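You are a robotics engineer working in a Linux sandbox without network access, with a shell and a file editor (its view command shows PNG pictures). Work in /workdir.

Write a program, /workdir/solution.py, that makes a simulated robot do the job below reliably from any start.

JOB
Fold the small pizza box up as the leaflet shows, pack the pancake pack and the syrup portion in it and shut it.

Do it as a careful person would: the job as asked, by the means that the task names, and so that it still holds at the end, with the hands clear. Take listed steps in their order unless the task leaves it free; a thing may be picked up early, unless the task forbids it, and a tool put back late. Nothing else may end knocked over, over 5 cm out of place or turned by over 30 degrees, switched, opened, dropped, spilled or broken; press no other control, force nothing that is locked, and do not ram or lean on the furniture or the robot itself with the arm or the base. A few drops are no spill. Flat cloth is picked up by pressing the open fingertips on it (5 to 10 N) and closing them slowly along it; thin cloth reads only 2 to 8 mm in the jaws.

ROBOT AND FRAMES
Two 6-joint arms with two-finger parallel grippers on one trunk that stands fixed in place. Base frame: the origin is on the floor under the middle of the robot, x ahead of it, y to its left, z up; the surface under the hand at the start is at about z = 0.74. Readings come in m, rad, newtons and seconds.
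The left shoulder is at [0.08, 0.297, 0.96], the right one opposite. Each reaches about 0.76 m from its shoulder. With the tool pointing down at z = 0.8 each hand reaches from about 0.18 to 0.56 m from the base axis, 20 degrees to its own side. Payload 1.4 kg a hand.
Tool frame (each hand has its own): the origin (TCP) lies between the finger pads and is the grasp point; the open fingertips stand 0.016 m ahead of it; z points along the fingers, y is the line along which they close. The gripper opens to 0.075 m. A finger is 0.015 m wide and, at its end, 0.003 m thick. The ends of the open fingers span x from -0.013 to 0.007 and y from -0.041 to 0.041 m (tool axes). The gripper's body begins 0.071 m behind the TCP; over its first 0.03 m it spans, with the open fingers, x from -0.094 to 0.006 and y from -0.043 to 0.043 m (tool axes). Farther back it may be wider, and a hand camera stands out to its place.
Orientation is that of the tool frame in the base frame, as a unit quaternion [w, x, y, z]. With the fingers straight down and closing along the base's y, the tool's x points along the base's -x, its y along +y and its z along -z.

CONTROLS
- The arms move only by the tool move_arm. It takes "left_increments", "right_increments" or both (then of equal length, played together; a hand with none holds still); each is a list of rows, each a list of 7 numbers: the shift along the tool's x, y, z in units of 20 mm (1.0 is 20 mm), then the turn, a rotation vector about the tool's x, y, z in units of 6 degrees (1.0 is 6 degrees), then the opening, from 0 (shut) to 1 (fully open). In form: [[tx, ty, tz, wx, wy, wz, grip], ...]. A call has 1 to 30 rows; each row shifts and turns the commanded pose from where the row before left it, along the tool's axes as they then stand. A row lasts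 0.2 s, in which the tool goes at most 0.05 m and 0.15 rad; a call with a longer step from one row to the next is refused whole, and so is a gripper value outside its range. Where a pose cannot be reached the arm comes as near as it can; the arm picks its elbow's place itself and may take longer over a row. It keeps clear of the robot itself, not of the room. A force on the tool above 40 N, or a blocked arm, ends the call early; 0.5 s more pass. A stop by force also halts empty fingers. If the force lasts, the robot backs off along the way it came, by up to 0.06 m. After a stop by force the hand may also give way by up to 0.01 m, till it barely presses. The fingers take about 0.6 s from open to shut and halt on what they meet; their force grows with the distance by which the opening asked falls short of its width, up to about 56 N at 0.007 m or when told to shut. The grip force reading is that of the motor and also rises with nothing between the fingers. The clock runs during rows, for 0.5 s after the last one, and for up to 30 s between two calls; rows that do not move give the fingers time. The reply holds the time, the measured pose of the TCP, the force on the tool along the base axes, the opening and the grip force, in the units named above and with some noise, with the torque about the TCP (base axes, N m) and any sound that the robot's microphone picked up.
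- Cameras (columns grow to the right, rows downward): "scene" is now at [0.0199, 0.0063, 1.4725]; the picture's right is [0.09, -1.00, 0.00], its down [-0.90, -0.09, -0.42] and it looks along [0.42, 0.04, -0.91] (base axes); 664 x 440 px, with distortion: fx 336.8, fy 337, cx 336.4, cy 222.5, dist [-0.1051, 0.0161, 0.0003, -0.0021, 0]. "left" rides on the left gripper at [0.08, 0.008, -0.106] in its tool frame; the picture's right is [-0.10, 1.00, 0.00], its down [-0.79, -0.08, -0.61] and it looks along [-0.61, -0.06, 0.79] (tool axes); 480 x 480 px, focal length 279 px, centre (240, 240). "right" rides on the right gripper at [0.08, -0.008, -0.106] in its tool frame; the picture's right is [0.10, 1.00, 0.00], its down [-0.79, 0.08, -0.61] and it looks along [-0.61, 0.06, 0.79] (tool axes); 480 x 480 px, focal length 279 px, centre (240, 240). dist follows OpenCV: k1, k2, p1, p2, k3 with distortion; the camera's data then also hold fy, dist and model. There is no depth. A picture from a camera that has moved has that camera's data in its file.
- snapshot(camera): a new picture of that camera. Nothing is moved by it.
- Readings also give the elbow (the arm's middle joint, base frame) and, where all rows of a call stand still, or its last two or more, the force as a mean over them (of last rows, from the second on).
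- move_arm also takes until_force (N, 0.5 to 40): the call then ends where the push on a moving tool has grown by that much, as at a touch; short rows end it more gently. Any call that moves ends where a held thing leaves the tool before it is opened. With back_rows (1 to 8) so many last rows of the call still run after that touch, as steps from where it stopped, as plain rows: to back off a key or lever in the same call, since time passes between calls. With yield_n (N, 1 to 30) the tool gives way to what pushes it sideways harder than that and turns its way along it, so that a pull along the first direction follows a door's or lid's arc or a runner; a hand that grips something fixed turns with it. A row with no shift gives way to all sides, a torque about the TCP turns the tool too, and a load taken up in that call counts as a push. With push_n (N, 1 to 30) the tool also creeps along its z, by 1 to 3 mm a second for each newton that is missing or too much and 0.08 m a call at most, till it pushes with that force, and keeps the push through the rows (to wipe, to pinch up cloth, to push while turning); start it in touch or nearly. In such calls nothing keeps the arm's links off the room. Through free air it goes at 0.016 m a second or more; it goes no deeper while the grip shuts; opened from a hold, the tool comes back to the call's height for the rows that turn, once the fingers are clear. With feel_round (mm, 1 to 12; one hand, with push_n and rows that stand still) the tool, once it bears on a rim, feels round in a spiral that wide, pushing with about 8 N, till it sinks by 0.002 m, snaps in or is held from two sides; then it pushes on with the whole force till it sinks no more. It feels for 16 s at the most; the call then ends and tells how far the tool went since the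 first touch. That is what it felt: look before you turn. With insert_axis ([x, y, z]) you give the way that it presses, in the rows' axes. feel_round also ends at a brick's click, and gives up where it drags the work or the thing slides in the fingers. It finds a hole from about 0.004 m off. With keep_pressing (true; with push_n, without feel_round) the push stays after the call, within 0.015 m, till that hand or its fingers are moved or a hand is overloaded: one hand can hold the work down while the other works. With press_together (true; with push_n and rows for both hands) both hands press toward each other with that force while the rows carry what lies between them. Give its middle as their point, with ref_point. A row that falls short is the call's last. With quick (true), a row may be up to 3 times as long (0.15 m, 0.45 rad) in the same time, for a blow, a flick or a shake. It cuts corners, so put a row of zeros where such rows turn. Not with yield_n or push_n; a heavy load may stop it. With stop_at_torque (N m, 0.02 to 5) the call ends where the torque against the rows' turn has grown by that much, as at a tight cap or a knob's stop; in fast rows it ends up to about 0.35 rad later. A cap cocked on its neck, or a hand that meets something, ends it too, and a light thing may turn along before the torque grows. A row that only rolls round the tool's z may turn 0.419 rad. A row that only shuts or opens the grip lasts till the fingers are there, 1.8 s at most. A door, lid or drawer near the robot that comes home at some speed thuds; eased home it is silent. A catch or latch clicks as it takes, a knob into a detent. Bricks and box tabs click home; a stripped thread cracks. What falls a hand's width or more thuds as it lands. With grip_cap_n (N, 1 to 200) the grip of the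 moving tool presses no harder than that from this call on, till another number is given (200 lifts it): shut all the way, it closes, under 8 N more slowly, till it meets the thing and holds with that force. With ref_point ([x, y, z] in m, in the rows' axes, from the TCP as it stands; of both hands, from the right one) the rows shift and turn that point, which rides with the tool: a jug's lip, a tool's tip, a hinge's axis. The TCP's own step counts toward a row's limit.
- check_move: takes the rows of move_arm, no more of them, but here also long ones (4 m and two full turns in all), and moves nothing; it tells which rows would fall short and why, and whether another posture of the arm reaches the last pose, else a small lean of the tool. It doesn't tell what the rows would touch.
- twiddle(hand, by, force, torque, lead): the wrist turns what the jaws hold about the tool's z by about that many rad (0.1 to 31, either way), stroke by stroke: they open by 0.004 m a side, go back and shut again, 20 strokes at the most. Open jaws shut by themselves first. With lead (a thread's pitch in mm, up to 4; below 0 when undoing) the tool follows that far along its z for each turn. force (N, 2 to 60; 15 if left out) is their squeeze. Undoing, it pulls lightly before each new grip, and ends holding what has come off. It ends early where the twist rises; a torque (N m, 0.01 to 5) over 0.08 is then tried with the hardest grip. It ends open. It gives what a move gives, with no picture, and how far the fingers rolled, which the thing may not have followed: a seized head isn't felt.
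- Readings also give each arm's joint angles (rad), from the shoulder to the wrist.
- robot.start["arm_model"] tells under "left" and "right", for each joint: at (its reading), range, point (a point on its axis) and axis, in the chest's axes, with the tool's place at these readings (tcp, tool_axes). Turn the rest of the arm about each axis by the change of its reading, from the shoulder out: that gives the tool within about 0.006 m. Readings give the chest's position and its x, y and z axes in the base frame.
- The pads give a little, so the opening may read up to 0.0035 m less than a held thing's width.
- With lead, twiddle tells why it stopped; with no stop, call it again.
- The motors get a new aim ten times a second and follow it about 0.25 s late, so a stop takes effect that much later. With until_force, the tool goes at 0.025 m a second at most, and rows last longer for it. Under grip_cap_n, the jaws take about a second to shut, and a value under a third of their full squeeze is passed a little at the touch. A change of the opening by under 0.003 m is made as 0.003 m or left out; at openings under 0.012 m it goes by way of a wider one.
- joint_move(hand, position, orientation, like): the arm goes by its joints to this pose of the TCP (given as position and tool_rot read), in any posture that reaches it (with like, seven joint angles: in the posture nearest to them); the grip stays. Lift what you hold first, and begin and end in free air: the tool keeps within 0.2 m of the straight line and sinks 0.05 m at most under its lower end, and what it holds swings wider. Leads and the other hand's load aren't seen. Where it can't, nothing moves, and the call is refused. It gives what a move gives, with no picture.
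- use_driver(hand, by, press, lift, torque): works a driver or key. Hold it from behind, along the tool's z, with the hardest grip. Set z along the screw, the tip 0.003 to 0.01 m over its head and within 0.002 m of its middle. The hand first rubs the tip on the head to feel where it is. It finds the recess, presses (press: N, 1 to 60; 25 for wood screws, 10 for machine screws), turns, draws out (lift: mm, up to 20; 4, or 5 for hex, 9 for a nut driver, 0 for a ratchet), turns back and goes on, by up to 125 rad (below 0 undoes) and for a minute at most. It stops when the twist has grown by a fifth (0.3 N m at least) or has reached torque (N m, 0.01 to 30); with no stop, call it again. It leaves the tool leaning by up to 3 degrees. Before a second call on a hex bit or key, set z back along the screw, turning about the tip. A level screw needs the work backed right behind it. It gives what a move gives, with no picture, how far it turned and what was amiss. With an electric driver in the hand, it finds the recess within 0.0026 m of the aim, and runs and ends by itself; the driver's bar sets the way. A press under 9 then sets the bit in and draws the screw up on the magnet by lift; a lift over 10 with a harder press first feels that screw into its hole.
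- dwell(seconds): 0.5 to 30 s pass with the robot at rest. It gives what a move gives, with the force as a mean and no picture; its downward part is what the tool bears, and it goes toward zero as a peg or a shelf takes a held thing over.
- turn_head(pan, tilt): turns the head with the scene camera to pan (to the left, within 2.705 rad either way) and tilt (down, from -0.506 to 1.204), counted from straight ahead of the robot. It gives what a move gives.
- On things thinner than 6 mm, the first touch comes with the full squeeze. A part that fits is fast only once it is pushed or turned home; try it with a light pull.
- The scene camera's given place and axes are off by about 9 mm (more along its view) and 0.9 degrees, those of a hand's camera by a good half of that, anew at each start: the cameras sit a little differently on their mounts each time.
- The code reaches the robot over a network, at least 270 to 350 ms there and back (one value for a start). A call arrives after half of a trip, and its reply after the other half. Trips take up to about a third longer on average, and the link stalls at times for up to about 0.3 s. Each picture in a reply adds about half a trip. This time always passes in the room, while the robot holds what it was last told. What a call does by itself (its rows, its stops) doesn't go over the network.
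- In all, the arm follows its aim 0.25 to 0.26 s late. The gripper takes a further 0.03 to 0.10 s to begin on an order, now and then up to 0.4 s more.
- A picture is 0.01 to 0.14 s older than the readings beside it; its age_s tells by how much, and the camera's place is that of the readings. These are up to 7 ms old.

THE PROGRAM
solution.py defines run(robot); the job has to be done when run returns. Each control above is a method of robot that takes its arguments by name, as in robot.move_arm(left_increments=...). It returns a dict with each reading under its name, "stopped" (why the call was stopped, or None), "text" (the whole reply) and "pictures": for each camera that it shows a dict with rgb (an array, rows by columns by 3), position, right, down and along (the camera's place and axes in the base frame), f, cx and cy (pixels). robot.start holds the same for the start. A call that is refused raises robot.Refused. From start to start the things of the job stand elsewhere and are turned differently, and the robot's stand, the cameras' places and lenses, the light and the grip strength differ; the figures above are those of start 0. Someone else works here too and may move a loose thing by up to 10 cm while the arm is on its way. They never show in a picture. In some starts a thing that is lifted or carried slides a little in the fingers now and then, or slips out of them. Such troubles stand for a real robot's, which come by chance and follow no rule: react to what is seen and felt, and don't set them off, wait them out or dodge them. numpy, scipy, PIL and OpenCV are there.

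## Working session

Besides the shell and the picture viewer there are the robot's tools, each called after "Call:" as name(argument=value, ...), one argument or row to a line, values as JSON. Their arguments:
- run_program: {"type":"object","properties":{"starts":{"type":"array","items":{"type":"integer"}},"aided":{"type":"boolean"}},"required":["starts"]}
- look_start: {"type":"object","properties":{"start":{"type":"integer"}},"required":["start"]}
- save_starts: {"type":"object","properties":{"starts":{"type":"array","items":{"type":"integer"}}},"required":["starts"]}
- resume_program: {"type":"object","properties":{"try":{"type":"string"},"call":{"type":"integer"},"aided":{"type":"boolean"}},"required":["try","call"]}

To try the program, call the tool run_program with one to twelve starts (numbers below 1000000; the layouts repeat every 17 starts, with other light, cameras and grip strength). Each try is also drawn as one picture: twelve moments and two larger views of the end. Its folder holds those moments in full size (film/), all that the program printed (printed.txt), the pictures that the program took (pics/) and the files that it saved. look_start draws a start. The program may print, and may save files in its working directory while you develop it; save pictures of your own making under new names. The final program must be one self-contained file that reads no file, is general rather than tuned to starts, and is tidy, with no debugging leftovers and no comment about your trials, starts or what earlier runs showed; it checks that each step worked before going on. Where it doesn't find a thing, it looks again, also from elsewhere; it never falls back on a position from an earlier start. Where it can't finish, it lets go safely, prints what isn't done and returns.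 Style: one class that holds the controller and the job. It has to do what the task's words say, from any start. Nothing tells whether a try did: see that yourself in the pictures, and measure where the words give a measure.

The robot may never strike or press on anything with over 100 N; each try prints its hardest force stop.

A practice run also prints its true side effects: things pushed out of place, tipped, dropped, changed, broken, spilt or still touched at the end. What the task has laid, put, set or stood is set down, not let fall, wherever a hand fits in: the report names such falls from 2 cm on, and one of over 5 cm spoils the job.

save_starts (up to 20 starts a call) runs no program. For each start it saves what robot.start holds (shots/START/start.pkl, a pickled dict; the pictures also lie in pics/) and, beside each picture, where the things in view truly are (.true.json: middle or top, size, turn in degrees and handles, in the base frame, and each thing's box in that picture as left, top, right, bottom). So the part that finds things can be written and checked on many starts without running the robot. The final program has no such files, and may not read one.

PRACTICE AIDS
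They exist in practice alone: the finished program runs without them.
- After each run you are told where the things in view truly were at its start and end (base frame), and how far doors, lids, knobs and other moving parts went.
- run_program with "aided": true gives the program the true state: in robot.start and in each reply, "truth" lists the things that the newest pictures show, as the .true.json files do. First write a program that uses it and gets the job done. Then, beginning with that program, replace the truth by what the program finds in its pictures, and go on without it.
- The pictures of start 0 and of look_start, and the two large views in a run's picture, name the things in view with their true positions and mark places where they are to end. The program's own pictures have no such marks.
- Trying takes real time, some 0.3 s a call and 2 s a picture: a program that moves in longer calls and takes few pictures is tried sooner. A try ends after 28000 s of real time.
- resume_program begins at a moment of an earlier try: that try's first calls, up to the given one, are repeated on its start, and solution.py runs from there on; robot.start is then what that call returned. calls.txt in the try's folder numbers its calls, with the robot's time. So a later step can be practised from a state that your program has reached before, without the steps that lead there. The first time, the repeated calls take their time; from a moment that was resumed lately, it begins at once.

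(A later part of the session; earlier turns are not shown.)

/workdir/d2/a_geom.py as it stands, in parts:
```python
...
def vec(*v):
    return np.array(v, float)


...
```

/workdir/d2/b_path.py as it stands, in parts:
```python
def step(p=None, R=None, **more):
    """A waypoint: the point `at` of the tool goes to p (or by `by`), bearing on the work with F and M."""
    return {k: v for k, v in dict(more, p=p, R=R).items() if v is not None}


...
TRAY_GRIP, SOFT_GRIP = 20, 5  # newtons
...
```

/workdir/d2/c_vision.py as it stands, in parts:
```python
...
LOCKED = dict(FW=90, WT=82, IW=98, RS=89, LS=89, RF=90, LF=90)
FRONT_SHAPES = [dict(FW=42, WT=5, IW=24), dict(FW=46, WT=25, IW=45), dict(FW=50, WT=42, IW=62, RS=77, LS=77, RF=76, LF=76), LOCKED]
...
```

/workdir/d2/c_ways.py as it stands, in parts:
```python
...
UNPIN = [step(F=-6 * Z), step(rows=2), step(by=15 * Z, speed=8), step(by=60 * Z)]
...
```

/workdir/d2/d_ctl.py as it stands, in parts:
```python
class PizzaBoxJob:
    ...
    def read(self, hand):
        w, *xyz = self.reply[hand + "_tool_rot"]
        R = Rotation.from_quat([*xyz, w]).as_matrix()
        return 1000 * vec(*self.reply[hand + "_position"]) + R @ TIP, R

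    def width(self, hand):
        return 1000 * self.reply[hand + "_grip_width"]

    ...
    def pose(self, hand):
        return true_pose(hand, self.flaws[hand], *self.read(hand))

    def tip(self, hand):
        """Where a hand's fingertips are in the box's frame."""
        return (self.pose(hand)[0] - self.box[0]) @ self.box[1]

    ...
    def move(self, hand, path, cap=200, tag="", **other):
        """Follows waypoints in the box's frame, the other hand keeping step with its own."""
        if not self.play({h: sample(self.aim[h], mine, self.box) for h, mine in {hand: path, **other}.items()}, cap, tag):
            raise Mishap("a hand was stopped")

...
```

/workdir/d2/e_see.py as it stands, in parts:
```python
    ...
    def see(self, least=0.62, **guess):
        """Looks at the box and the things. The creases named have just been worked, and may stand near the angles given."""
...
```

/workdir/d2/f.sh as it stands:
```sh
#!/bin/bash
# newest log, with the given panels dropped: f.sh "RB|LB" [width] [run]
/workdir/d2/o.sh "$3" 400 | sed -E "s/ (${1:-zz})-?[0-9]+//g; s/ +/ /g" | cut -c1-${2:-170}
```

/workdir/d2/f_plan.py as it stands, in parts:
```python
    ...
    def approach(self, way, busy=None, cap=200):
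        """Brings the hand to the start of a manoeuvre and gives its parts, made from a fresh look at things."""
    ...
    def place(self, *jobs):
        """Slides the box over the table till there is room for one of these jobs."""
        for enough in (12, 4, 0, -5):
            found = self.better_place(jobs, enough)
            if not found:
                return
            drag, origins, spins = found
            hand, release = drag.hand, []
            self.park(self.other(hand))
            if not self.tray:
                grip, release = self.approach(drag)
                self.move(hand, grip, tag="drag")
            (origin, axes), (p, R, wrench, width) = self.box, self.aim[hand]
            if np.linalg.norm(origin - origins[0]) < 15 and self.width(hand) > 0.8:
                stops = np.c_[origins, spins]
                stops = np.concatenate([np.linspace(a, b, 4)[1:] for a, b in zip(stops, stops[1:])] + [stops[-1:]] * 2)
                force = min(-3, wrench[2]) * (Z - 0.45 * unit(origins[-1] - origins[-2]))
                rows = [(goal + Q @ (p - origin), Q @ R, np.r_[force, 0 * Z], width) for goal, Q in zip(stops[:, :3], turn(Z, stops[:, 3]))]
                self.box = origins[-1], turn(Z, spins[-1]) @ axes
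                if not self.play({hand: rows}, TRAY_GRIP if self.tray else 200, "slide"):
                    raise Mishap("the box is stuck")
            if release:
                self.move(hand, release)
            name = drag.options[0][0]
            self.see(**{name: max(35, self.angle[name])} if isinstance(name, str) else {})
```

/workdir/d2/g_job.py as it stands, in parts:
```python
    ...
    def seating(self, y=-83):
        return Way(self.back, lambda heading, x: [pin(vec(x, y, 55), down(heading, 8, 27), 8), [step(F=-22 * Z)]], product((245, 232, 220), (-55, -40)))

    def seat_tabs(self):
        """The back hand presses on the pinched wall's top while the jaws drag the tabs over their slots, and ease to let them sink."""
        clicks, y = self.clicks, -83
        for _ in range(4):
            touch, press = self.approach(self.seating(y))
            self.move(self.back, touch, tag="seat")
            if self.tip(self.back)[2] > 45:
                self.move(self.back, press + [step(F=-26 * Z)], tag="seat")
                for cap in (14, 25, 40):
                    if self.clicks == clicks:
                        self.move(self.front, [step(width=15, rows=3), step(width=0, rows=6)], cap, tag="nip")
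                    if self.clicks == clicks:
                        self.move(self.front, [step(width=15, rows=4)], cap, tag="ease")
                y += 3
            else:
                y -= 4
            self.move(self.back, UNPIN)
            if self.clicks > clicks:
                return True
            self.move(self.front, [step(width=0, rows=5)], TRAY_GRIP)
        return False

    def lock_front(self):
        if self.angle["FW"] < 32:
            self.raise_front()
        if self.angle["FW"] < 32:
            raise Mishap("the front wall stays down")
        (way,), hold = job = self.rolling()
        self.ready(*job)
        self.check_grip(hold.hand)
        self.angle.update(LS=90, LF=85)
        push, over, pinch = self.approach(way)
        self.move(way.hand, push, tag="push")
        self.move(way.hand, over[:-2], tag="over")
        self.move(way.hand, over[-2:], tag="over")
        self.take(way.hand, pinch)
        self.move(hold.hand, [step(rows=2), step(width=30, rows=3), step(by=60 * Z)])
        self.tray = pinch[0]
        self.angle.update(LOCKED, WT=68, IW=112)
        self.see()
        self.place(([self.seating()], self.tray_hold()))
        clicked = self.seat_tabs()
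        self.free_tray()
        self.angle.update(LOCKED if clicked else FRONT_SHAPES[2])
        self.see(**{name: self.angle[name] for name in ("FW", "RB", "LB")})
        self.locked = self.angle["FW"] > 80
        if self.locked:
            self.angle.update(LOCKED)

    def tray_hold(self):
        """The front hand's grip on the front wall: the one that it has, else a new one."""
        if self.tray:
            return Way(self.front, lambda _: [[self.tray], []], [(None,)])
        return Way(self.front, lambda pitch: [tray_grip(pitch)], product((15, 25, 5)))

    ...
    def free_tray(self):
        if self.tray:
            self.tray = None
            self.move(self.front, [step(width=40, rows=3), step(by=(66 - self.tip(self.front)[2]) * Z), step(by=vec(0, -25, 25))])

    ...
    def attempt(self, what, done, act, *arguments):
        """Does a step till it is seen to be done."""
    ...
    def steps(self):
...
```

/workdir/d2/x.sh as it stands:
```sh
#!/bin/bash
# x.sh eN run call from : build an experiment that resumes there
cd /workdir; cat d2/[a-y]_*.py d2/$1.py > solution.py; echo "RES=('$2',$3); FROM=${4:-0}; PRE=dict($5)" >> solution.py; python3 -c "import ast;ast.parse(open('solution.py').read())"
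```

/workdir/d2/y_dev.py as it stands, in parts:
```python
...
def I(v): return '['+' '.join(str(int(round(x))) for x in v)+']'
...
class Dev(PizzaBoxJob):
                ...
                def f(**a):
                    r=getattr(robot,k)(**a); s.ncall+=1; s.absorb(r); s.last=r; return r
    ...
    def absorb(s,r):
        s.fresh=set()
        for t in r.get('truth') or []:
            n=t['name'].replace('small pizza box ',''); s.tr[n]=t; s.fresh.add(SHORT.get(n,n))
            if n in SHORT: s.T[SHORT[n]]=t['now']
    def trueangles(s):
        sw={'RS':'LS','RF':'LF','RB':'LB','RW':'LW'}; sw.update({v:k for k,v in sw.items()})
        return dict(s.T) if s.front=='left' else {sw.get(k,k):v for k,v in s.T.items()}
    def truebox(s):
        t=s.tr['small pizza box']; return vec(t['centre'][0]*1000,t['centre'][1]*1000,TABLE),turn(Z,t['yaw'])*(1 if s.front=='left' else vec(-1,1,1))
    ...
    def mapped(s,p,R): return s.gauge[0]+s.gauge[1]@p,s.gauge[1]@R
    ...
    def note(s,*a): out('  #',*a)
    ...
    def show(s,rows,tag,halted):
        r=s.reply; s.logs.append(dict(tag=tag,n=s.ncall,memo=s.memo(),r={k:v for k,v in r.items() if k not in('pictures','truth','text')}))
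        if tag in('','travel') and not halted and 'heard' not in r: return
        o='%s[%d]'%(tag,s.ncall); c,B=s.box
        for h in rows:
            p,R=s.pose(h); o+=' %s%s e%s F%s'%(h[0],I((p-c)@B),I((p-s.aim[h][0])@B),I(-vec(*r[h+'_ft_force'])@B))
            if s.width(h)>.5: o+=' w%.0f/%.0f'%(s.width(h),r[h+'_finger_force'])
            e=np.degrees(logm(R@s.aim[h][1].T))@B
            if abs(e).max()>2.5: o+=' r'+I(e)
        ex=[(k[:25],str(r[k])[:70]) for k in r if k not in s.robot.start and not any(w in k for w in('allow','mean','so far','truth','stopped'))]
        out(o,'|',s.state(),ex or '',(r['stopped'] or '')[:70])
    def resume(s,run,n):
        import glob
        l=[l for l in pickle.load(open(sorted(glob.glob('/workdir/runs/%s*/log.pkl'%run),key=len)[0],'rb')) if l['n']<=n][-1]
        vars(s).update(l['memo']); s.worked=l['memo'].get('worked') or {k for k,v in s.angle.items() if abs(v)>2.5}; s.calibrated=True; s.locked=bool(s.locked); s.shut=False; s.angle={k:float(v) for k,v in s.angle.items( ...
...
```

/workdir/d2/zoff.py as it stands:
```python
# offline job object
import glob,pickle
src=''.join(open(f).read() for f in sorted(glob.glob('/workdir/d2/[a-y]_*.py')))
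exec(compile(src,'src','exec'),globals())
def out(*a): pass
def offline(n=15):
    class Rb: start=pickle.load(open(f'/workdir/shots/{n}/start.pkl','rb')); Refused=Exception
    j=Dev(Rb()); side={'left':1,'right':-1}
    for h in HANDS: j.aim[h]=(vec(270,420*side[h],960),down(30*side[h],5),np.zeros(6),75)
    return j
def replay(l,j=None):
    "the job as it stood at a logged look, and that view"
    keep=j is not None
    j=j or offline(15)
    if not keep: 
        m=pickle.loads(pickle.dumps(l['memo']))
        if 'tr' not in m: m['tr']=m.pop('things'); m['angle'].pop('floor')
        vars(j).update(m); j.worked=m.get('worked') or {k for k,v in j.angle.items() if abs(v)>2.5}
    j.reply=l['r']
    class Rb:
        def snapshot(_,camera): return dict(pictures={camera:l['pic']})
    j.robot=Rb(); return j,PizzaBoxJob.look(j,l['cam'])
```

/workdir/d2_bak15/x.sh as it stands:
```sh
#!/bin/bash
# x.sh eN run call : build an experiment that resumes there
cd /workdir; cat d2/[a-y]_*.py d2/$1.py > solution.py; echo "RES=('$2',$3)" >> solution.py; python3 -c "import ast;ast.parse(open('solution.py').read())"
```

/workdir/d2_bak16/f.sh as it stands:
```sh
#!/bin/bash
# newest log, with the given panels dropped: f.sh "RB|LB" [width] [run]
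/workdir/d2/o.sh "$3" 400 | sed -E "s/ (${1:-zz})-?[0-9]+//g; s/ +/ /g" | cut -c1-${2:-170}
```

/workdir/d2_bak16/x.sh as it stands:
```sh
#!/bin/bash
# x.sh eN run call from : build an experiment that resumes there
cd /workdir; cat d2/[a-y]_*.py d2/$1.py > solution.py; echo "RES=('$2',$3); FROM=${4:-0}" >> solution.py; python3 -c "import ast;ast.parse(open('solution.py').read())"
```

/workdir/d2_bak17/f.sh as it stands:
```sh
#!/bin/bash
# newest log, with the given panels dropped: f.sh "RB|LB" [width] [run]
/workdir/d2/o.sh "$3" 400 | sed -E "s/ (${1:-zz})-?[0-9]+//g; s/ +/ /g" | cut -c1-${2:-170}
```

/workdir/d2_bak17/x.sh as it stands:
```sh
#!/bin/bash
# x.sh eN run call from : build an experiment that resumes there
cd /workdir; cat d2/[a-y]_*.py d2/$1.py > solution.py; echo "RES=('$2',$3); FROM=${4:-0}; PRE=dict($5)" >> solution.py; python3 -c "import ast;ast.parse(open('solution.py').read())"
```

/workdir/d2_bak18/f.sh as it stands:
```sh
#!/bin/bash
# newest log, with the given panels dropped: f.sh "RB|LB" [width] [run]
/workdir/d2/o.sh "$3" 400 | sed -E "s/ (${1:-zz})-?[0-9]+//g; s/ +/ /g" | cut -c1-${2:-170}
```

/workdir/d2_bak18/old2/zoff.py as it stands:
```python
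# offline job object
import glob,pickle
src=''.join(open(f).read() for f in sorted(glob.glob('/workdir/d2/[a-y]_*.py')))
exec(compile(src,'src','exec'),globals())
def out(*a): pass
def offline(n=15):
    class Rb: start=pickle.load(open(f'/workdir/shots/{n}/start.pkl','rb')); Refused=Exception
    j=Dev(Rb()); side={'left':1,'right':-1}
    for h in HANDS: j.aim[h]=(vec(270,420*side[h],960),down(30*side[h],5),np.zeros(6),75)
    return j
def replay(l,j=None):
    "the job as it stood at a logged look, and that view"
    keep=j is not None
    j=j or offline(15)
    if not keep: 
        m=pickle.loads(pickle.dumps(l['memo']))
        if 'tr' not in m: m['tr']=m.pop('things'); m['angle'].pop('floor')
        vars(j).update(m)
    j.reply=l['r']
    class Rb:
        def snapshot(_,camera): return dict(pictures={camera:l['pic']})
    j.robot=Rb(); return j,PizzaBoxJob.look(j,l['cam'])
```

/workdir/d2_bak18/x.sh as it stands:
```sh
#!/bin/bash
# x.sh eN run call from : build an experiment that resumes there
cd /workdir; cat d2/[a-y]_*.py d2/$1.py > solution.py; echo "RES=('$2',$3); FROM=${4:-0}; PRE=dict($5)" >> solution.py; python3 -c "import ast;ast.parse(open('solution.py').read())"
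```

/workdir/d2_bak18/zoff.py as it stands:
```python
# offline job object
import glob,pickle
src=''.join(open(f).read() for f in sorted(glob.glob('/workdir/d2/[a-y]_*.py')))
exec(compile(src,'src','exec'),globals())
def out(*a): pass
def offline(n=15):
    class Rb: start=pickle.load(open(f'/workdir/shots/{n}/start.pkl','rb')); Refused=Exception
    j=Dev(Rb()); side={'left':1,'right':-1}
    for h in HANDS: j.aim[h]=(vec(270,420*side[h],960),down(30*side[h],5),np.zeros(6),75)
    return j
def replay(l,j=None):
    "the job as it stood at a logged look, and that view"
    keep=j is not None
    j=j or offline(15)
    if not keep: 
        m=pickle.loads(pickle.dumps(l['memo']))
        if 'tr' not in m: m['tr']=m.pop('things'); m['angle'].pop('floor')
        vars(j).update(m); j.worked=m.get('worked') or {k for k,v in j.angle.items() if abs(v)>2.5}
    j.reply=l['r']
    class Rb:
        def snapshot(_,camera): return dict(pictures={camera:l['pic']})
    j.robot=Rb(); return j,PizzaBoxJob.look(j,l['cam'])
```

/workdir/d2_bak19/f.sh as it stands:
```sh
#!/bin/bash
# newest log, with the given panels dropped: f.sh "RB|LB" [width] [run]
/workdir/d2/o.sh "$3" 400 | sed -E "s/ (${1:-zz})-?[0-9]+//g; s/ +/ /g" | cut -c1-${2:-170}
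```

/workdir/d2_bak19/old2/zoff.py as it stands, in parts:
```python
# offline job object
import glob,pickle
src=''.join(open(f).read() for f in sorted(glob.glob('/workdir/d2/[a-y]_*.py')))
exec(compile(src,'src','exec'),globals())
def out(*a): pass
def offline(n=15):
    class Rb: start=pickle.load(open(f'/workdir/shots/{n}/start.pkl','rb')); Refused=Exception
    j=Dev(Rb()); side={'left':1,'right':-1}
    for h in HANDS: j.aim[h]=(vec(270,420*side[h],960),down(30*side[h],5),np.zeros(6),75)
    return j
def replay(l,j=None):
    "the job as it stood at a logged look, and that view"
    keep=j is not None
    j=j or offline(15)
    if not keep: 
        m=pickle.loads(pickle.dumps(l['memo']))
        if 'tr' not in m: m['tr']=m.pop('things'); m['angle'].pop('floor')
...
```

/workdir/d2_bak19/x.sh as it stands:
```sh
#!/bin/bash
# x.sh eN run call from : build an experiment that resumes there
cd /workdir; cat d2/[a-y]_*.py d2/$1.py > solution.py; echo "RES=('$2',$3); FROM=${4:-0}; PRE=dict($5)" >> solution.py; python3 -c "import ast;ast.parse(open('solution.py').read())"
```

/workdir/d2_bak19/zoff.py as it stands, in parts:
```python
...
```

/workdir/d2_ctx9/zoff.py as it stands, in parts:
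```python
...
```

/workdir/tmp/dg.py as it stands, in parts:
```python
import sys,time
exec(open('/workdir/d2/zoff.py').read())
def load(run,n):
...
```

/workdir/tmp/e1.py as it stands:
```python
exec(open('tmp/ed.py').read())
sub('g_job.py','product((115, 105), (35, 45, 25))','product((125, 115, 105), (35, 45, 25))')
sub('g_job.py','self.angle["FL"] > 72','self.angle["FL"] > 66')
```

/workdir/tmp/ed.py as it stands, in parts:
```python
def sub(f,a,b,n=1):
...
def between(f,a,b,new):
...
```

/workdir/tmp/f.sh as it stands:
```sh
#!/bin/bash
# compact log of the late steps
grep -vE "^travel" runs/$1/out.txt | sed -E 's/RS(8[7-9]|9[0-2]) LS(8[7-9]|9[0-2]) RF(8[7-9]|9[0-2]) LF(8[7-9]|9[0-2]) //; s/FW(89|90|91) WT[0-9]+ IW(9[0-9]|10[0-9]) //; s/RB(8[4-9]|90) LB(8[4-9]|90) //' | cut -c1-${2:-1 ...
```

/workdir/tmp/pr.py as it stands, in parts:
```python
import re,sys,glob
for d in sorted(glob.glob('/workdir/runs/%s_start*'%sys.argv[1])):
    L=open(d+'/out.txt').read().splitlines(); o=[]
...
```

```bash
cd /workdir; ls runs/131_start19; for s in 31; do echo "--- $s"; tmp/f.sh 131_start$s 230 | sed -n '/== locking/,/== keeping/p' | sed -E 's/RB[0-9]+ LB[0-9]+ //' | grep -vE "^drag|^slide|# place|^   see.*sh(0.9.|1.00) $"; done; grep -B1  "way is blocked" runs/131_start31/out.txt | cut -c1-330
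```

```text
calls.txt
film
film.png
log.pkl
out.txt
pics
printed.txt
solution.py
--- 31
  # == locking the front wall 204
plant[209] l[1 -159 2] e[1 -2 1] F[-2 6 -22] w68/12 | box[439 5] y157 RS73 LS72 RF67 LF68  
roll12[210] l[1 -156 13] e[1 4 0] F[-2 5 -21] w66/12 | box[439 5] y157 RS73 LS72 RF67 LF68 WT13 IW13  
roll[211] l[0 -161 44] e[0 -1 -1] F[0 0 0] w75/0 | box[436 0] y157 RS73 LS72 RF67 LF68 IW18  
hold[218] r[3 79 1] e[3 7 -2] F[1 0 -19] | box[436 0] y157 RS73 LS72 RF67 LF68 IW18  
   see[222] box[436 0] y157 RS73 LS72 RF67 LF68 IW18 sh0.94 ERR LB+8 syr18
take[224] l[-1 -162 33] e[-1 -4 1] F[0 2 -4] w2/50 | box[436 0] y157 RS73 LS72 RF67 LF68 WT10 IW49  
rise[225] l[0 -74 90] e[0 -5 3] F[1 1 0] w2/50 | box[437 0] y156 RS66 LS66 RF86 LF86 FW82 WT5 IW32  
hold[235] r[-78 53 36] e[4 3 4] F[-1 -1 -10] w2/50 | box[434 2] y156 RS66 LS89 RF68 LF84 FW35 IW26  
push[240] l[77 -65 63] e[3 2 -2] F[-2 1 -1] w75/0 | box[434 2] y156 RS65 LS89 RF94 LF90 FW90 WT5 IW33  
over[241] l[73 -63 24] e[0 -8 -4] F[0 -4 -2] w71/0 | box[441 4] y154 FW87 WT74 IW71  
over[242] l[40 -82 32] e[1 2 2] F[-1 -2 -1] w40/1 | box[443 6] y153 FW86 WT65 IW70  
take[243] l[42 -87 30] e[3 -5 18] F[-6 2 -14] w9/50 | box[442 3] y155 FW90 WT68 IW112  
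   see[252] box[394 -36] y174 t2 z0.746 FW90 WT64 IW115 sh0.76 ERR  MOVED34
   see[256] box[393 -74] y143 t1 z0.742 FW90 WT64 IW116 sh0.98 ERR  MOVED12
seat[261] r[-42 -79 54] e[-2 4 -1] F[1 2 -7] | box[393 -75] y143 t1 z0.742 FW90 WT64 IW116  
seat[262] r[-42 -77 49] e[-2 6 -6] F[1 0 -24] | box[393 -75] y143 t1 z0.743 FW90 WT65 IW115  
nip[263] l[54 -81 24] e[-14 2 12] F[0 0 -2] w15/12 r[0 3 0] | box[393 -75] y143  
ease[264] l[54 -81 24] e[-14 2 12] F[-1 -1 -3] w15/12 r[0 3 0] | box[393 -75] y143  
nip[265] l[53 -81 24] e[-14 1 12] F[-1 0 -2] w14/23 r[1 3 0] | box[393 -75] y143  
ease[266] l[56 -81 22] e[-11 1 10] F[0 -1 -1] w15/3 | box[393 -75] y143  
nip[267] l[56 -82 22] e[-11 0 10] F[0 0 -1] w9/36 | box[393 -75] y143  
ease[268] l[56 -83 21] e[-11 0 9] F[0 1 -1] w15/0 | box[393 -75] y143  
seat[272] r[-42 -77 53] e[-2 3 -2] F[1 2 -7] | box[391 -74] y142 t1 z0.743 FW90 WT68 IW112  
seat[273] r[-41 -75 50] e[-1 5 -5] F[0 0 -24] | box[391 -74] y142 t1 z0.743 FW90 WT68 IW112  
nip[274] l[58 -82 21] e[-10 0 9] F[0 0 0] w10/15 | box[391 -73] y142  
ease[275] l[58 -83 21] e[-10 0 9] F[0 0 -1] w15/0 | box[391 -73] y142  
nip[276] l[58 -83 21] e[-10 0 9] F[0 0 -1] w9/27 | box[391 -73] y142  
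ease[277] l[58 -83 21] e[-10 -1 9] F[1 0 -2] w16/0 | box[391 -73] y142  
nip[278] l[58 -83 21] e[-10 0 9] F[1 1 -1] w9/34 | box[391 -73] y142  
ease[279] l[58 -83 21] e[-10 0 9] F[1 0 -2] w15/0 | box[391 -73] y142  
seat[283] r[-41 -74 53] e[-1 3 -2] F[-2 -3 -7] | box[389 -72] y142 t1 z0.743 FW90 WT68 IW112  
seat[284] r[-41 -72 49] e[-1 5 -6] F[-1 0 -23] | box[388 -72] y142 t1 z0.742 FW90 WT67 IW112  
nip[285] l[59 -82 20] e[-8 0 8] F[1 1 -1] w10/15 | box[388 -72] y142  
ease[286] l[59 -83 20] e[-9 0 8] F[-1 0 -1] w14/0 | box[388 -72] y142  
nip[287] l[59 -84 20] e[-8 -1 8] F[1 0 0] w9/31 | box[388 -72] y142  
ease[288] l[59 -83 20] e[-9 -1 8] F[1 0 0] w15/0 | box[388 -72] y142  
nip[289] l[59 -84 20] e[-9 -1 8] F[-2 0 -2] w9/33 | box[388 -72] y142  
ease[290] l[59 -84 20] e[-8 -1 8] F[1 0 -1] w15/0 | box[388 -72] y142  
seat[294] r[-57 -62 34] e[-2 12 -21] F[-3 -4 -2] r[3 1 1] | box[388 -71] y142 t1 z0.743 FW90 WT68 IW112  
   see[300] box[393 -52] y142 RS77 LS77 RF77 LF77 FW50 WT41 IW63 sh0.96 ERR  MOVED22
hold[313] r[-80 54 33] e[2 4 1] F[1 1 -10] w2/50 | box[374 -49] y165 RS76 LS89 RF75 LF86 FW48 WT40 IW63  
push[318] l[64 -81 38] e[-3 1 6] F[-3 3 -1] w45/0 | box[377 -48] y165 FW90 WT44 IW63  
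over[319] l[46 -68 35] e[7 2 -1] F[-1 2 -2] w38/0 | box[376 -50] y165 RS84 LS90 RF89 LF90 FW88 WT40 IW85  
over[320] l[45 -70 32] e[7 3 1] F[-2 3 -3] w30/3 | box[376 -50] y165 RS85 LS90 RF90 LF90  
take[321] l[44 -81 30] e[5 1 18] F[-8 1 -15] w8/50 | box[376 -50] y165 FW90 WT58 IW121  
seat[330] r[-55 -79 54] e[0 4 -1] F[1 0 -8] | box[378 -51] y166 t1 z0.743 FW90 WT59 IW120  
  tight {'r strain': 1}
seat[331] r[-54 -75 49] e[1 8 -6] F[0 1 -23] | box[378 -51] y166 t1 z0.743 FW90 WT60 IW120  
nip[332] l[44 -78 20] e[-1 3 8] F[-2 0 -4] w14/10 | box[378 -51] y166  
ease[333] l[44 -78 20] e[-1 3 8] F[0 1 -4] w14/10 | box[378 -51] y166  
nip[334] l[44 -78 20] e[0 3 8] F[-2 2 -4] w13/24 | box[378 -51] y166  
ease[335] l[43 -79 15] e[-1 2 3] F[0 0 1] w15/2 | box[378 -50] y165  
nip[336] l[43 -80 15] e[-1 1 3] F[1 -1 -1] w10/34 | box[378 -50] y165  
ease[337] l[43 -81 14] e[-1 1 2] F[1 0 1] w14/0 | box[378 -50] y165  
seat[341] r[-52 -60 27] e[3 20 -28] F[0 -1 -2] r[5 0 0] | box[381 -49] y167 t1 z0.743 FW90 WT68 IW112  
seat[345] r[-55 -77 50] e[0 7 -5] F[1 1 -7] | box[381 -49] y167 t1 z0.743 FW90 WT68 IW112  
  tight {'r strain': 1}
seat[346] r[-53 -68 31] e[2 16 -24] F[1 1 -1] r[4 0 0] | box[381 -48] y167 FW90 WT68 IW112  stopped in row 5 (right hand): the force on the tool passed its limit 
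  # MISHAP a hand was stopped
   see[354] box[392 -36] y165 RS81 LS81 RF82 LF82 FW58 WT41 IW66 sh0.61 ERR lost
   see[361] box[392 -36] y165 RS77 LS77 RF77 LF77 FW51 WT40 IW64 sh0.95 ERR RF+14 MOVED18
   see[364] box[392 -36] y165 RS77 LS77 RF77 LF77 FW51 WT40 IW64 sh0.97 ERR RF+12 LF+16
hold[365] r[-79 52 33] e[3 2 1] F[0 2 -12] w2/46 | box[390 -35] y164 RS76 LS89 RF76 LF87 FW49 WT40 IW64  
   see[369] box[390 -35] y164 RS76 LS89 RF76 LF87 FW49 WT40 IW64 sh0.99 ERR RF+13
push[370] l[64 -81 35] e[-2 0 4] F[-4 3 -1] w45/0 | box[393 -35] y164 FW90 WT44 IW64  
over[371] l[47 -66 34] e[9 3 -2] F[-1 2 -2] w37/1 | box[392 -36] y164 RS84 LS90 RF91 LF90 FW89 WT38 IW87  
over[372] l[48 -69 30] e[9 4 -1] F[-2 3 -6] w29/3 | box[392 -36] y164 RS85 LS90 RF90 LF90  
take[373] l[46 -80 27] e[7 2 15] F[-5 -1 -15] w9/26 | box[392 -36] y164 FW90 WT59 IW120  
   see[382] box[409 -92] y143 t1 z0.743 FW90 WT61 IW119 sh0.95 ERR  MOVED15
  # MISHAP the way is blocked
   see[390] box[409 -79] y143 t6 z0.763 RS86 LS86 RF89 LF89 FW88 WT53 IW86 sh0.77 ERR lost
   see[396] box[407 -73] y144 RS77 LS77 RF77 LF77 FW51 WT40 IW64 sh0.96 ERR  MOVED19
   see[399] box[407 -73] y144 RS77 LS77 RF77 LF77 FW51 WT40 IW64 sh0.95 ERR RF+10 LF+17
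   see[404] box[391 -25] y167 RS75 LS75 RF75 LF75 FW49 WT39 IW64 sh0.95 ERR LS+5 RF+12 LF+20
   see[407] box[391 -25] y167 RS75 LS75 RF75 LF75 FW49 WT39 IW64 sh0.99 ERR RF+11 LF+17
hold[408] r[-80 52 33] e[1 2 0] F[1 0 -11] w2/50 | box[391 -25] y166 RS75 LS89 RF74 LF86 FW48 WT39 IW64  
   see[412] box[391 -25] y166 RS75 LS90 RF74 LF87 FW48 WT39 IW64 sh0.99 ERR RF+11
push[413] l[65 -81 35] e[-2 0 4] F[-2 4 -2] w45/0 | box[394 -25] y166 FW90 WT44 IW64  
over[414] l[47 -68 34] e[8 2 -2] F[0 1 -2] w37/1 | box[393 -26] y166 RS84 LS90 RF89 LF90 FW88 WT39 IW88  
over[415] l[46 -70 28] e[8 3 -4] F[0 1 -1] w30/1 | box[393 -26] y166 RS86 LS90 RF89 LF90 FW88 WT47 IW98  
take[416] l[45 -81 25] e[6 1 13] F[-6 0 -13] w8/50 | box[393 -26] y167 FW90 WT58 IW121  
   see[425] box[393 -76] y168 t1 z0.744 FW90 WT60 IW119 sh0.92 ERR  MOVED17
seat[430] r[-53 -82 54] e[2 1 -1] F[-2 -1 -6] | box[391 -77] y168 t1 z0.743 FW90 WT60 IW119  
seat[431] r[-52 -79 49] e[3 4 -6] F[2 1 -25] | box[391 -77] y168 t1 z0.743 FW90 WT61 IW119  
nip[432] l[52 -78 19] e[-7 2 7] F[0 1 -2] w14/11 | box[391 -77] y168  
ease[433] l[52 -78 19] e[-7 2 7] F[0 -1 -2] w14/11 | box[391 -77] y168  
nip[434] l[53 -78 19] e[-7 2 7] F[-1 1 -4] w13/23 | box[391 -77] y168  
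ease[435] l[53 -78 17] e[-7 1 5] F[1 -1 -1] w15/0 | box[391 -77] y168  
nip[436] l[53 -79 17] e[-7 0 5] F[-1 0 -1] w9/37 | box[392 -77] y168  
ease[437] l[53 -79 17] e[-6 0 5] F[0 1 0] w16/0 | box[392 -77] y168  
seat[441] r[-54 -79 54] e[1 1 -1] F[0 0 -8] | box[391 -78] y168 t1 z0.743 FW90 WT67 IW113  
seat[442] r[-52 -76 49] e[3 4 -6] F[0 1 -24] | box[391 -78] y168 t1 z0.743 FW90 WT67 IW113  
nip[443] l[55 -78 16] e[-5 1 4] F[-1 1 -2] w10/16 | box[391 -78] y168  
ease[444] l[56 -79 15] e[-4 1 3] F[1 -1 -1] w14/0 | box[391 -78] y168  
nip[445] l[56 -79 15] e[-4 1 3] F[-1 0 0] w10/22 | box[391 -77] y168  
ease[446] l[56 -78 15] e[-4 1 3] F[1 0 -1] w15/0 | box[391 -77] y168  
nip[447] l[56 -78 15] e[-4 1 3] F[0 0 -1] w9/37 | box[391 -78] y168  
ease[448] l[55 -78 15] e[-4 1 3] F[0 0 0] w15/0 | box[391 -78] y168  
seat[452] r[-55 -73 50] e[0 4 -5] F[-3 -1 -7] | box[390 -77] y168 t1 z0.743 FW90 WT67 IW113  
seat[453] r[-53 -72 47] e[2 5 -8] F[-1 0 -23] | box[390 -77] y168 t1 z0.743 FW90 WT67 IW113  
nip[454] l[56 -80 15] e[-4 0 3] F[0 0 0] w9/11 | box[390 -77] y168 [('heard', 'click, click')] 
  # == keeping the back ears in 459
travel[383] r[-45 -78 117] e[-5 5 2] F[1 1 -1] | box[410 -93] y143 t1 z0.743 RS88 LS90 RF90 LF90 RB67 LB58 FW90 WT61 IW119 [('right hand out of reach, ', 'row 13 (row 13: the arm would meet the other arm; short by 0.006 m and')] 
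  # MISHAP the way is blocked
```

```bash
cd /workdir; for s in 23; do echo "--- $s"; tmp/f.sh 131_start$s 200 | sed -n '/== locking/,/== keeping/p' | sed -E 's/RB[0-9]+ LB[0-9]+ //' | grep -vE "^drag|^slide|^   see.*sh(0.9.|1.00) $"; done
```

```text
--- 23
  # == locking the front wall 206
  # place -98 -> 20 cost 2 [0 3 3]
plant[221] l[2 -157 -4] e[2 0 -4] F[1 6 -18] w66/11 | box[463 90] y158 RS73 LS73 RF67 LF67  
roll12[222] l[12 -144 4] e[12 15 -8] F[-2 4 -18] w48/0 r[4 -2 -1] | box[464 87] y159 RS72 LS80 RF67 LF76  
roll[223] l[3 -160 44] e[3 -1 -2] F[-3 -1 1] w74/0 | box[466 82] y160 RS72 LS73 RF67 LF68  
plant[227] l[5 -156 -5] e[5 2 -6] F[2 6 -21] w66/11 | box[467 84] y160 RS72 LS73 RF67 LF68  
roll12[228] l[9 -150 4] e[9 10 -9] F[1 6 -22] w54/9 r[3 -2 0] | box[471 74] y164 RS72 LS78 RF67 LF67 WT10 IW11  
roll[229] l[3 -160 44] e[3 -1 -2] F[0 1 1] w75/0 | box[485 62] y162 RS72 LS73 RF67 LF68  
   see[231] box[485 62] y162 RS72 LS73 RF67 LF68 sh1.00 ERR RS-6 MOVED27
plant[233] l[6 -158 -4] e[6 -1 -4] F[0 5 -18] w60/14 | box[485 64] y162 RS72 LS73 RF67 LF68  
roll12[234] l[6 -158 7] e[6 1 -6] F[1 4 -18] w43/18 | box[482 58] y162 RS72 LS73 RF67 LF68 WT4 IW18  
roll[235] l[3 -161 43] e[3 -2 -3] F[1 0 1] w74/0 | box[480 52] y162 RS72 LS73 RF67 LF68 IW3  
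   see[237] box[480 52] y162 RS72 LS73 RF67 LF68 IW3 sh1.00 ERR RS-7
plant[239] l[4 -156 -3] e[4 1 -4] F[1 5 -19] w66/9 | box[480 55] y162 RS72 LS73 RF67 LF68 IW3  
roll12[240] l[4 -153 8] e[4 6 -5] F[1 4 -18] w64/8 | box[480 55] y162 RS72 LS73 RF67 LF68 WT12 IW16  
roll[241] l[1 -161 43] e[1 -1 -2] F[-1 -1 1] w75/0 | box[478 50] y162 RS72 LS73 RF67 LF67 IW16  
   see[243] box[478 50] y162 RS72 LS73 RF67 LF67 IW16 sh0.99 ERR RS-6
hold[248] r[2 74 -1] e[2 2 -4] F[0 1 -18] | box[478 50] y162 RS72 LS73 RF67 LF67 IW16  
take[254] l[1 -162 33] e[1 -2 -1] F[0 0 -4] w2/50 | box[478 50] y162 RS72 LS73 RF67 LF67 WT11 IW48  
rise[255] l[1 -71 91] e[1 -3 2] F[0 2 0] w2/50 | box[478 50] y162 RS66 LS66 RF87 LF87 FW84 WT5 IW29  
  # place -39 -> 20 cost 3 [-1  2 -1]
hold[275] r[-81 50 27] e[1 0 -5] F[2 0 -10] w2/50 | box[466 99] y154 RS72 LS89 RF68 LF84 FW36 IW24  
push[280] l[77 -65 61] e[6 3 -5] F[0 2 -2] w75/0 | box[466 99] y154 RS66 LS89 RF96 LF90 FW90 WT6 IW33  
over[281] l[81 -61 25] e[8 -6 -4] F[2 -3 -1] w70/0 | box[469 100] y153 FW87 WT76 IW68  
over[282] l[43 -81 30] e[4 3 0] F[-2 -1 -2] w40/1 | box[471 101] y152 FW86 WT72 IW67  
take[283] l[44 -85 27] e[5 -3 15] F[-6 -1 -16] w9/50 | box[471 99] y153 FW90 WT68 IW112  
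  # place -295 -> 5 cost 14 [-2 -6 -2]
   see[291] box[451 -60] y140 FW90 WT66 IW114 sh0.92 ERR  MOVED19
  # place -2 -> 5 cost 4 [-1  0  0]
seat[299] r[-43 -91 51] e[-3 -8 -4] F[1 4 -8] | box[434 -61] y140 FW90 WT66 IW114  
  tight {'r strain': -11}
seat[300] r[-42 -88 44] e[-2 -5 -11] F[-1 1 -23] | box[434 -61] y140 FW90 WT66 IW114  
nip[301] l[55 -78 24] e[-12 -5 12] F[-2 1 -3] w9/28 r[-1 3 0] | box[434 -62] y140 FW90 WT65 IW114  
ease[302] l[56 -76 24] e[-11 -3 12] F[1 -1 -3] w15/1 r[-1 3 0] | box[434 -62] y140  
nip[303] l[56 -78 23] e[-11 -5 11] F[0 0 -2] w9/22 r[-1 3 1] | box[434 -63] y141 FW90 WT65 IW115  
ease[304] l[57 -75 23] e[-10 -2 11] F[-1 2 -2] w15/1 r[-1 3 0] | box[434 -63] y141  
nip[305] l[57 -76 23] e[-10 -3 11] F[-1 0 -2] w8/37 | box[434 -64] y141 FW90 WT65 IW115  
ease[306] l[57 -75 21] e[-10 -2 9] F[1 0 -2] w15/1 | box[434 -64] y141  
seat[310] r[-40 -85 50] e[0 -5 -5] F[-3 -1 -7] | box[428 -65] y140 FW90 WT66 IW114  
  tight {'r strain': -10}
seat[311] r[-41 -81 44] e[-1 -1 -11] F[2 3 -23] | box[428 -65] y140 FW90 WT66 IW114  
nip[312] l[58 -74 20] e[-9 -1 8] F[-1 -1 -2] w9/31 | box[428 -66] y140 FW90 WT66 IW114  
ease[313] l[58 -72 20] e[-9 1 8] F[0 0 -1] w15/1 | box[428 -66] y140  
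nip[314] l[58 -74 20] e[-9 -1 8] F[1 0 -1] w9/25 | box[428 -66] y140 FW90 WT66 IW113  
ease[315] l[58 -72 20] e[-9 1 8] F[0 0 -2] w15/1 | box[428 -66] y140  
nip[316] l[58 -74 20] e[-9 -1 8] F[0 0 -2] w8/37 | box[428 -66] y140 FW90 WT67 IW113  
ease[317] l[58 -72 20] e[-9 1 8] F[0 0 -1] w15/0 | box[428 -66] y140  
seat[321] r[-42 -82 51] e[-2 -5 -4] F[3 4 -6] | box[425 -67] y139 t1 z0.742 FW90 WT67 IW113  
  tight {'r strain': -9}
seat[322] r[-42 -78 44] e[-2 -1 -11] F[-1 1 -23] | box[425 -67] y139 t1 z0.742 FW90 WT67 IW113  
nip[323] l[59 -72 19] e[-8 1 7] F[0 0 -2] w9/25 | box[425 -67] y139 t1 z0.742 FW90 WT66 IW114  
ease[324] l[59 -71 19] e[-8 2 7] F[-1 -1 -1] w15/1 | box[425 -67] y139  
nip[325] l[59 -72 19] e[-8 0 7] F[0 -1 -2] w9/25 | box[424 -67] y139 FW90 WT67 IW113  
ease[326] l[59 -70 19] e[-8 3 7] F[-1 -1 -1] w15/1 | box[424 -67] y139  
nip[327] l[59 -72 19] e[-8 1 7] F[0 -1 -1] w9/36 | box[424 -67] y140 FW90 WT67 IW113  
ease[328] l[59 -69 19] e[-8 3 7] F[1 -1 -2] w15/0 | box[424 -67] y140  
seat[332] r[-43 -77 51] e[-3 -3 -4] F[1 3 -8] | box[420 -68] y139 t1 z0.742 FW90 WT67 IW113  
  tight {'r strain': -8}
seat[333] r[-42 -73 44] e[-2 1 -11] F[1 3 -22] | box[420 -68] y139 t1 z0.742 FW90 WT67 IW113  
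nip[334] l[60 -70 18] e[-7 3 6] F[1 -2 -1] w9/30 | box[420 -68] y139 t1 z0.742 FW90 WT67 IW113  
ease[335] l[60 -69 18] e[-7 4 6] F[0 -1 -1] w15/1 | box[420 -68] y139  
nip[336] l[60 -70 18] e[-7 3 6] F[0 -1 -1] w9/24 | box[420 -68] y139 t1 z0.743 FW90 WT67 IW113  
ease[337] l[60 -69 18] e[-7 4 6] F[0 -1 -1] w15/1 | box[420 -68] y139  
nip[338] l[60 -69 18] e[-7 3 6] F[0 -1 -1] w9/38 | box[420 -68] y139 t1 z0.743 FW90 WT66 IW113  
ease[339] l[60 -68 18] e[-7 5 6] F[0 -1 -1] w15/1 | box[420 -68] y139  
   see[345] box[436 -37] y141 RS76 LS76 RF76 LF76 FW51 WT40 IW64 sh0.97 ERR  MOVED24
  # place -87 -> 20 cost 4 [0 2 3]
hold[358] r[-80 51 27] e[1 1 -6] F[1 1 -8] w2/50 | box[443 12] y164 RS74 LS90 RF74 LF87 FW48 WT39 IW63  
push[363] l[64 -80 36] e[-3 1 4] F[-3 3 -1] w46/1 | box[447 12] y163 FW90 WT42 IW63  
over[364] l[47 -67 36] e[9 3 0] F[-2 3 -6] w37/1 | box[445 10] y164 RS83 LS90 RF90 LF90 FW88 WT36 IW88  
over[365] l[46 -71 34] e[7 2 3] F[0 0 0] w29/4 | box[447 11] y164 RS85 LS90 RF89 LF90 FW88 WT40 IW100  stopped in row 6 (left hand): the held thing left the tool; the comman
take[367] l[47 -80 21] e[8 2 9] F[-5 1 -14] w8/47 | box[445 9] y165 FW90 WT64 IW115  
  # place -141 -> 5 cost 5 [ 0 -3 -2]
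   see[377] box[461 -67] y149 FW90 WT65 IW115 sh0.95 ERR  MOVED14
  # place -14 -> 11 cost 4 [-1 -1 -2]
seat[386] r[-42 -81 54] e[-2 2 -1] F[-1 -3 -7] | box[442 -92] y135 FW90 WT65 IW115  
  tight {'r strain': -8}
seat[387] r[-41 -79 48] e[-1 4 -7] F[0 0 -23] | box[442 -92] y135 FW90 WT65 IW115  
nip[388] l[49 -80 17] e[-3 -1 5] F[0 0 -3] w11/12 | box[442 -92] y135  
ease[389] l[51 -80 15] e[-2 0 3] F[-1 0 0] w16/0 | box[442 -92] y135  
nip[390] l[51 -81 14] e[-2 -1 2] F[0 0 -1] w9/33 | box[442 -92] y135  
ease[391] l[51 -81 14] e[-2 -1 2] F[0 0 0] w15/0 | box[442 -92] y135 [('heard', 'click, click')] 
  # == keeping the back ears in 396
```

```bash
cd /workdir; cat > tmp/st.py <<'E'
import sys,glob
exec(open('/workdir/d2/zoff.py').read())
j=offline(15)
for d in sorted(sum([glob.glob('/workdir/runs/%s_start*'%r) for r in sys.argv[1:]],[])):
    try: L=pickle.load(open(d+'/log.pkl','rb'))
    except Exception: continue
    L=[l for l in L if l.get('tag') in('seat','nip','ease')]
    cur=None
    for i,l in enumerate(L):
        vars(j).update(l['memo']); j.reply=l['r']
        if not j.tr: break
        c,B=j.mapped(*j.truebox()); f=lambda h:(j.pose(h)[0]-c)@B
        if l['tag']=='seat' and (i and L[i-1]['tag']=='seat' and L[i-1]['n']==l['n']-1):
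            if cur: print(cur)
            A=j.trueangles(); t=j.tr['small pizza box']; R=j.pose(j.back)[1]; hd=np.degrees(np.arctan2(*((R[:,0])@B)[1::-1]))%360
            cur='%s %d b%s h%d F%d f%s t%d y%d WT%d IW%d FW%d:'%(d[14:].replace('start',''),l['n'],I(f(j.back)),hd,l['r'][j.back+'_ft_force'][2],I(f(j.front)),t['tilt'],t['yaw'],A['WT'],A['IW'],A['FW'])
            if 'heard' in l['r']: cur+=' CLICK'
        elif l['tag']!='seat':
            cur+=' %s%d'%(l['tag'][0],j.width(j.front))+(' CLICK' if 'heard' in l['r'] else '')
    if cur: print(cur)
E
ls runs | sed 's/_start.*//' | uniq -c | tail -22 | awk '$1>3' | tr '\n' ' '; python3 tmp/st.py 126 131
```

```text
      4 111       8 115      10 122      10 126      10 131 126_0 260 b[-40 -78 46] h52 F23 f[50 -81 28] t0 y140 WT70 IW109 FW90: n9 CLICK
126_1 260 b[-41 -80 52] h40 F26 f[51 -82 25] t0 y154 WT81 IW99 FW90: CLICK
126_12 257 b[-45 -82 51] h51 F25 f[51 -82 26] t0 y148 WT68 IW111 FW90: n9 e14 n8 e14 n8 e14 CLICK
126_13 233 b[-37 -81 50] h53 F25 f[48 -81 35] t0 y144 WT59 IW119 FW90: n13 e13 n13 e14 n11 e15
126_13 244 b[-35 -82 51] h53 F25 f[61 -82 23] t0 y144 WT66 IW113 FW90: n9 e14 n9 e15 n8 e14 CLICK
126_14 258 b[-42 -80 48] h52 F24 f[51 -82 29] t1 y161 WT72 IW107 FW90: n9 CLICK
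126_15 298 b[-41 -76 51] h39 F26 f[49 -80 25] t0 y144 WT69 IW111 FW90: n8 e14 CLICK
126_16 260 b[-39 -80 50] h40 F24 f[52 -82 28] t1 y173 WT66 IW113 FW90: n14 e14 n13 e15 n13 e15
126_16 271 b[-46 -65 28] h40 F0 f[54 -83 18] t1 y174 WT69 IW110 FW90:
126_16 310 b[-41 -80 50] h39 F24 f[49 -84 25] t0 y171 WT62 IW117 FW90: n12 e15 n10 e14 n8 e14 CLICK
126_3 264 b[-44 -77 47] h51 F25 f[51 -82 25] t0 y133 WT73 IW106 FW89: n9 CLICK
126_5 255 b[-38 -85 49] h40 F24 f[53 -82 27] t2 y174 WT77 IW103 FW89: n8 CLICK
126_7 375 b[-40 -78 48] h52 F23 f[54 -79 27] t0 y150 WT67 IW112 FW90: n9 e14 n8 e14 CLICK
131_19 297 b[-43 -78 50] h52 F25 f[48 -81 29] t0 y140 WT73 IW106 FW90: n9 CLICK
131_20 290 b[-38 -76 48] h52 F24 f[52 -80 27] t0 y134 WT72 IW107 FW90: n8 CLICK
131_21 233 b[-39 -80 48] h52 F22 f[52 -80 28] t0 y161 WT70 IW109 FW90: n9 CLICK
131_23 300 b[-42 -89 44] h51 F22 f[51 -79 27] t0 y140 WT66 IW113 FW90: n8 e14 n8 e15 n8 e14
131_23 311 b[-43 -88 44] h51 F23 f[56 -83 20] t0 y140 WT66 IW113 FW90: n8 e14 n8 e14 n8 e14
131_23 322 b[-44 -90 44] h52 F22 f[57 -83 19] t1 y139 WT67 IW112 FW90: n8 e14 n8 e14 n8 e14
131_23 333 b[-46 -89 44] h52 F21 f[55 -85 18] t1 y139 WT67 IW112 FW90: n8 e14 n8 e14 n8 e14
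131_23 387 b[-40 -79 48] h52 F23 f[48 -80 20] t0 y135 WT65 IW114 FW90: n10 e15 n8 e14 CLICK
131_24 327 b[-57 -79 46] h53 F24 f[50 -80 21] t0 y151 WT73 IW106 FW89: n8 CLICK
131_25 235 b[-56 -81 46] h39 F24 f[51 -80 26] t1 y167 WT71 IW108 FW90: n9 CLICK
131_26 243 b[-42 -77 47] h40 F24 f[56 -81 26] t0 y137 WT70 IW109 FW90: n9 CLICK
131_27 299 b[-56 -75 46] h51 F24 f[51 -80 26] t0 y137 WT77 IW103 FW90: n8 CLICK
131_28 258 b[-41 -80 47] h52 F24 f[50 -81 27] t0 y18 WT68 IW111 FW90: n9 CLICK
131_31 262 b[-42 -79 49] h66 F24 f[51 -82 29] t1 y143 WT64 IW115 FW90: n15 e14 n13 e15 n9 e15
131_31 273 b[-42 -78 50] h67 F24 f[56 -83 21] t1 y142 WT67 IW112 FW90: n10 e15 n9 e15 n9 e15
131_31 284 b[-46 -75 49] h67 F23 f[55 -84 20] t1 y142 WT67 IW112 FW90: n10 e14 n9 e15 n9 e15
131_31 331 b[-55 -78 49] h39 F23 f[46 -84 30] t1 y166 WT59 IW120 FW90: n14 e14 n13 e14 n9 e14
131_31 346 b[-53 -66 31] h39 F0 f[44 -82 14] t0 y167 WT68 IW111 FW90:
131_31 431 b[-55 -81 49] h39 F25 f[48 -82 24] t1 y168 WT60 IW118 FW90: n14 e14 n13 e15 n9 e15
131_31 442 b[-54 -79 49] h39 F24 f[52 -82 16] t1 y168 WT67 IW112 FW90: n10 e14 n9 e14 n9 e15
131_31 453 b[-57 -74 47] h40 F23 f[53 -82 14] t1 y168 WT66 IW113 FW90: n9 CLICK
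```

```bash
cd /workdir; python3 - <<'E'
exec(open('tmp/ed.py').read())
between('g_job.py','    def seat_tabs(self):','    def lock_front(self):','''    def seat_tabs(self):
        """The back hand presses on the pinched wall's top while the jaws drag the tabs over their slots, and ease to let them sink."""
        clicks, shift = self.clicks, -2
        self.approach(self.seating())
        for _ in range(4):
            x, y, _ = self.tip(self.front)
            self.move(self.front, [dict(self.tray, p=vec(x, y, 12))], TRAY_GRIP)
            touch, press = self.approach(self.seating(y + shift))
            self.move(self.back, touch, tag="seat")
            if self.tip(self.back)[2] > 45:
                self.move(self.back, press + [step(F=-26 * Z)], tag="seat")
                for cap in (14, 25, 40):
                    if self.clicks == clicks:
                        self.move(self.front, [step(width=15, rows=3), step(width=0, rows=6)], cap, tag="nip")
                    if self.clicks == clicks:
                        self.move(self.front, [step(width=15, rows=4)], cap, tag="ease")
            shift += np.clip(4 + self.tip(self.front)[1] - self.tip(self.back)[1], -4, 4)
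            self.move(self.back, UNPIN)
            if self.clicks > clicks:
                return True
        return False

''')
sub('f_plan.py','''            if np.linalg.norm(origin - origins[0]) < 15 and self.width(hand) > 0.8:
''','''            p = vec(*p[:2], max(p[2], self.pose(hand)[0][2] - 3))
            if np.linalg.norm(origin - origins[0]) < 15 and self.width(hand) > 0.8:
''')
E
cat d2/e2.py d2/e4.py d2/e1.py; sed -n 1,49p d2/b_path.py; sed -n 240,250p runs/131_start31/calls.txt | cut -c1-150; grep -n "seat_tabs" -B3 -A8 d2/g_job.py | sed -n 1,5p
```

```text
def experiment(j):
    j.resume(*RES); j.angle.update(PRE); j.let_go(); j.take_stock()
    for s in j.steps()[FROM:]: j.attempt(*s)
def experiment(j):
    j.resume(*RES); j.see()
    way,lift,ears=j.back_ways()
    take,rise,_=j.approach(way); h=way.hand
    j.move(h,take,200,'take'); j.look(h); j.move(h,[step(width=40,rows=3),step(by=40*Z)]); j.see(FL=30)
def experiment(j):
    j.let_go()
    for s in j.steps(): j.attempt(*s)

def step(p=None, R=None, **more):
    """A waypoint: the point `at` of the tool goes to p (or by `by`), bearing on the work with F and M."""
    return {k: v for k, v in dict(more, p=p, R=R).items() if v is not None}


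def mirroring(axes):
    return vec(1, np.sign(np.linalg.det(axes)), 1)


def sample(start, steps, frame):
    """Rows (fingertip place, axes, wrench, opening) in the room for waypoints in a frame, which may be a mirrored one."""
    origin, axes = frame
    p, R, wrench, width = start
    rows, mirror = [], mirroring(axes)
    for s in steps:
        at = mirror * s.get("at", 0)
        R1 = axes @ s["R"] * mirror if "R" in s else R
        a = p + R @ at
        b = origin + axes @ s["p"] if "p" in s else a + axes @ s.get("by", 0 * X)
        force = axes @ s.get("F", 0 * X)
        wrench1 = np.r_[force, np.cross(R1 @ at, force) + mirror[1] * axes @ s.get("M", 0 * X)]
        width, spin = s.get("width", width), logm(R.T @ R1)
        n = s.get("rows") or int(np.ceil(max(1, np.linalg.norm(b - a) / s.get("speed", 40), np.linalg.norm(spin) / 0.12,
                                             np.linalg.norm(force - wrench[:3]) / 4)))
        share = np.arange(1, n + 1)[:, None] / n
        for u, Q in zip(share, R @ expm(share * spin)):
            rows.append((a + (b - a) * u - Q @ at, Q, wrench + (wrench1 - wrench) * u, width))
        p, R, wrench, width = rows[-1]
    return rows


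def columns(rows, n, which=range(4)):
    """Rows as arrays, the last one repeated till there are n."""
    return [np.array([row[i] for row in rows + rows[-1:] * (n - len(rows))]) for i in which]


def extremes(rows, n=9):
    """The few rows that differ most from each other."""
    marks = np.array([np.r_[p, 200 * R[:, 2], 100 * R[:, 1], 5 * wrench[:3]] for p, R, wrench, _ in rows])
    chosen, gaps = [], np.linalg.norm(marks - marks.mean(0), axis=1)
    for _ in range(min(n, len(rows))):
        chosen.append(gaps.argmax())
        gaps = np.linalg.norm(marks[:, None] - marks[chosen], axis=2).min(1)
    return [rows[i] for i in chosen]


def hinge(out, angle):
    """Direction along a panel that has risen by angle from pointing `out`, and its upper face's normal."""
240 590.9 s move_arm
241 597.5 s move_arm
242 602.5 s move_arm
243 605.4 s move_arm
244 607.8 s move_arm
245 608.1 s snapshot
246 608.6 s snapshot
247 609.1 s snapshot
248 617.0 s move_arm
249 620.5 s move_arm
250 620.9 s snapshot
146-    def seating(self, y=-83):
147-        return Way(self.back, lambda heading, x: [pin(vec(x, y, 55), down(heading, 8, 27), 8), [step(F=-22 * Z)]], product((245, 232, 220), (-55, -40)))
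148-
149:    def seat_tabs(self):
150-        """The back hand presses on the pinched wall's top while the jaws drag the tabs over their slots, and ease to let them sink."""
```

```bash
cd /workdir; cat > d2/e4.py <<'E'
def experiment(j):
    j.resume(*RES)
    j.place(([j.seating()], j.tray_hold()))
    clicked = j.seat_tabs()
    j.free_tray(); j.note('clicked',clicked)
    j.angle.update(LOCKED if clicked else FRONT_SHAPES[2])
    j.see(**{name: j.angle[name] for name in ("FW", "RB", "LB")})
    j.locked = j.angle["FW"] > 80
    if j.locked:
        j.angle.update(LOCKED)
        for s in j.steps()[FROM:]: j.attempt(*s)
E
d2/x.sh e4 131_start31 247 6; sed -n 282,290p runs/131_start23/calls.txt
```

```text
282 742.9 s move_arm
283 745.8 s move_arm
284 748.3 s move_arm
285 748.7 s snapshot
286 749.4 s snapshot
287 750.0 s snapshot
288 758.6 s move_arm
289 763.5 s move_arm
290 764.0 s snapshot
```

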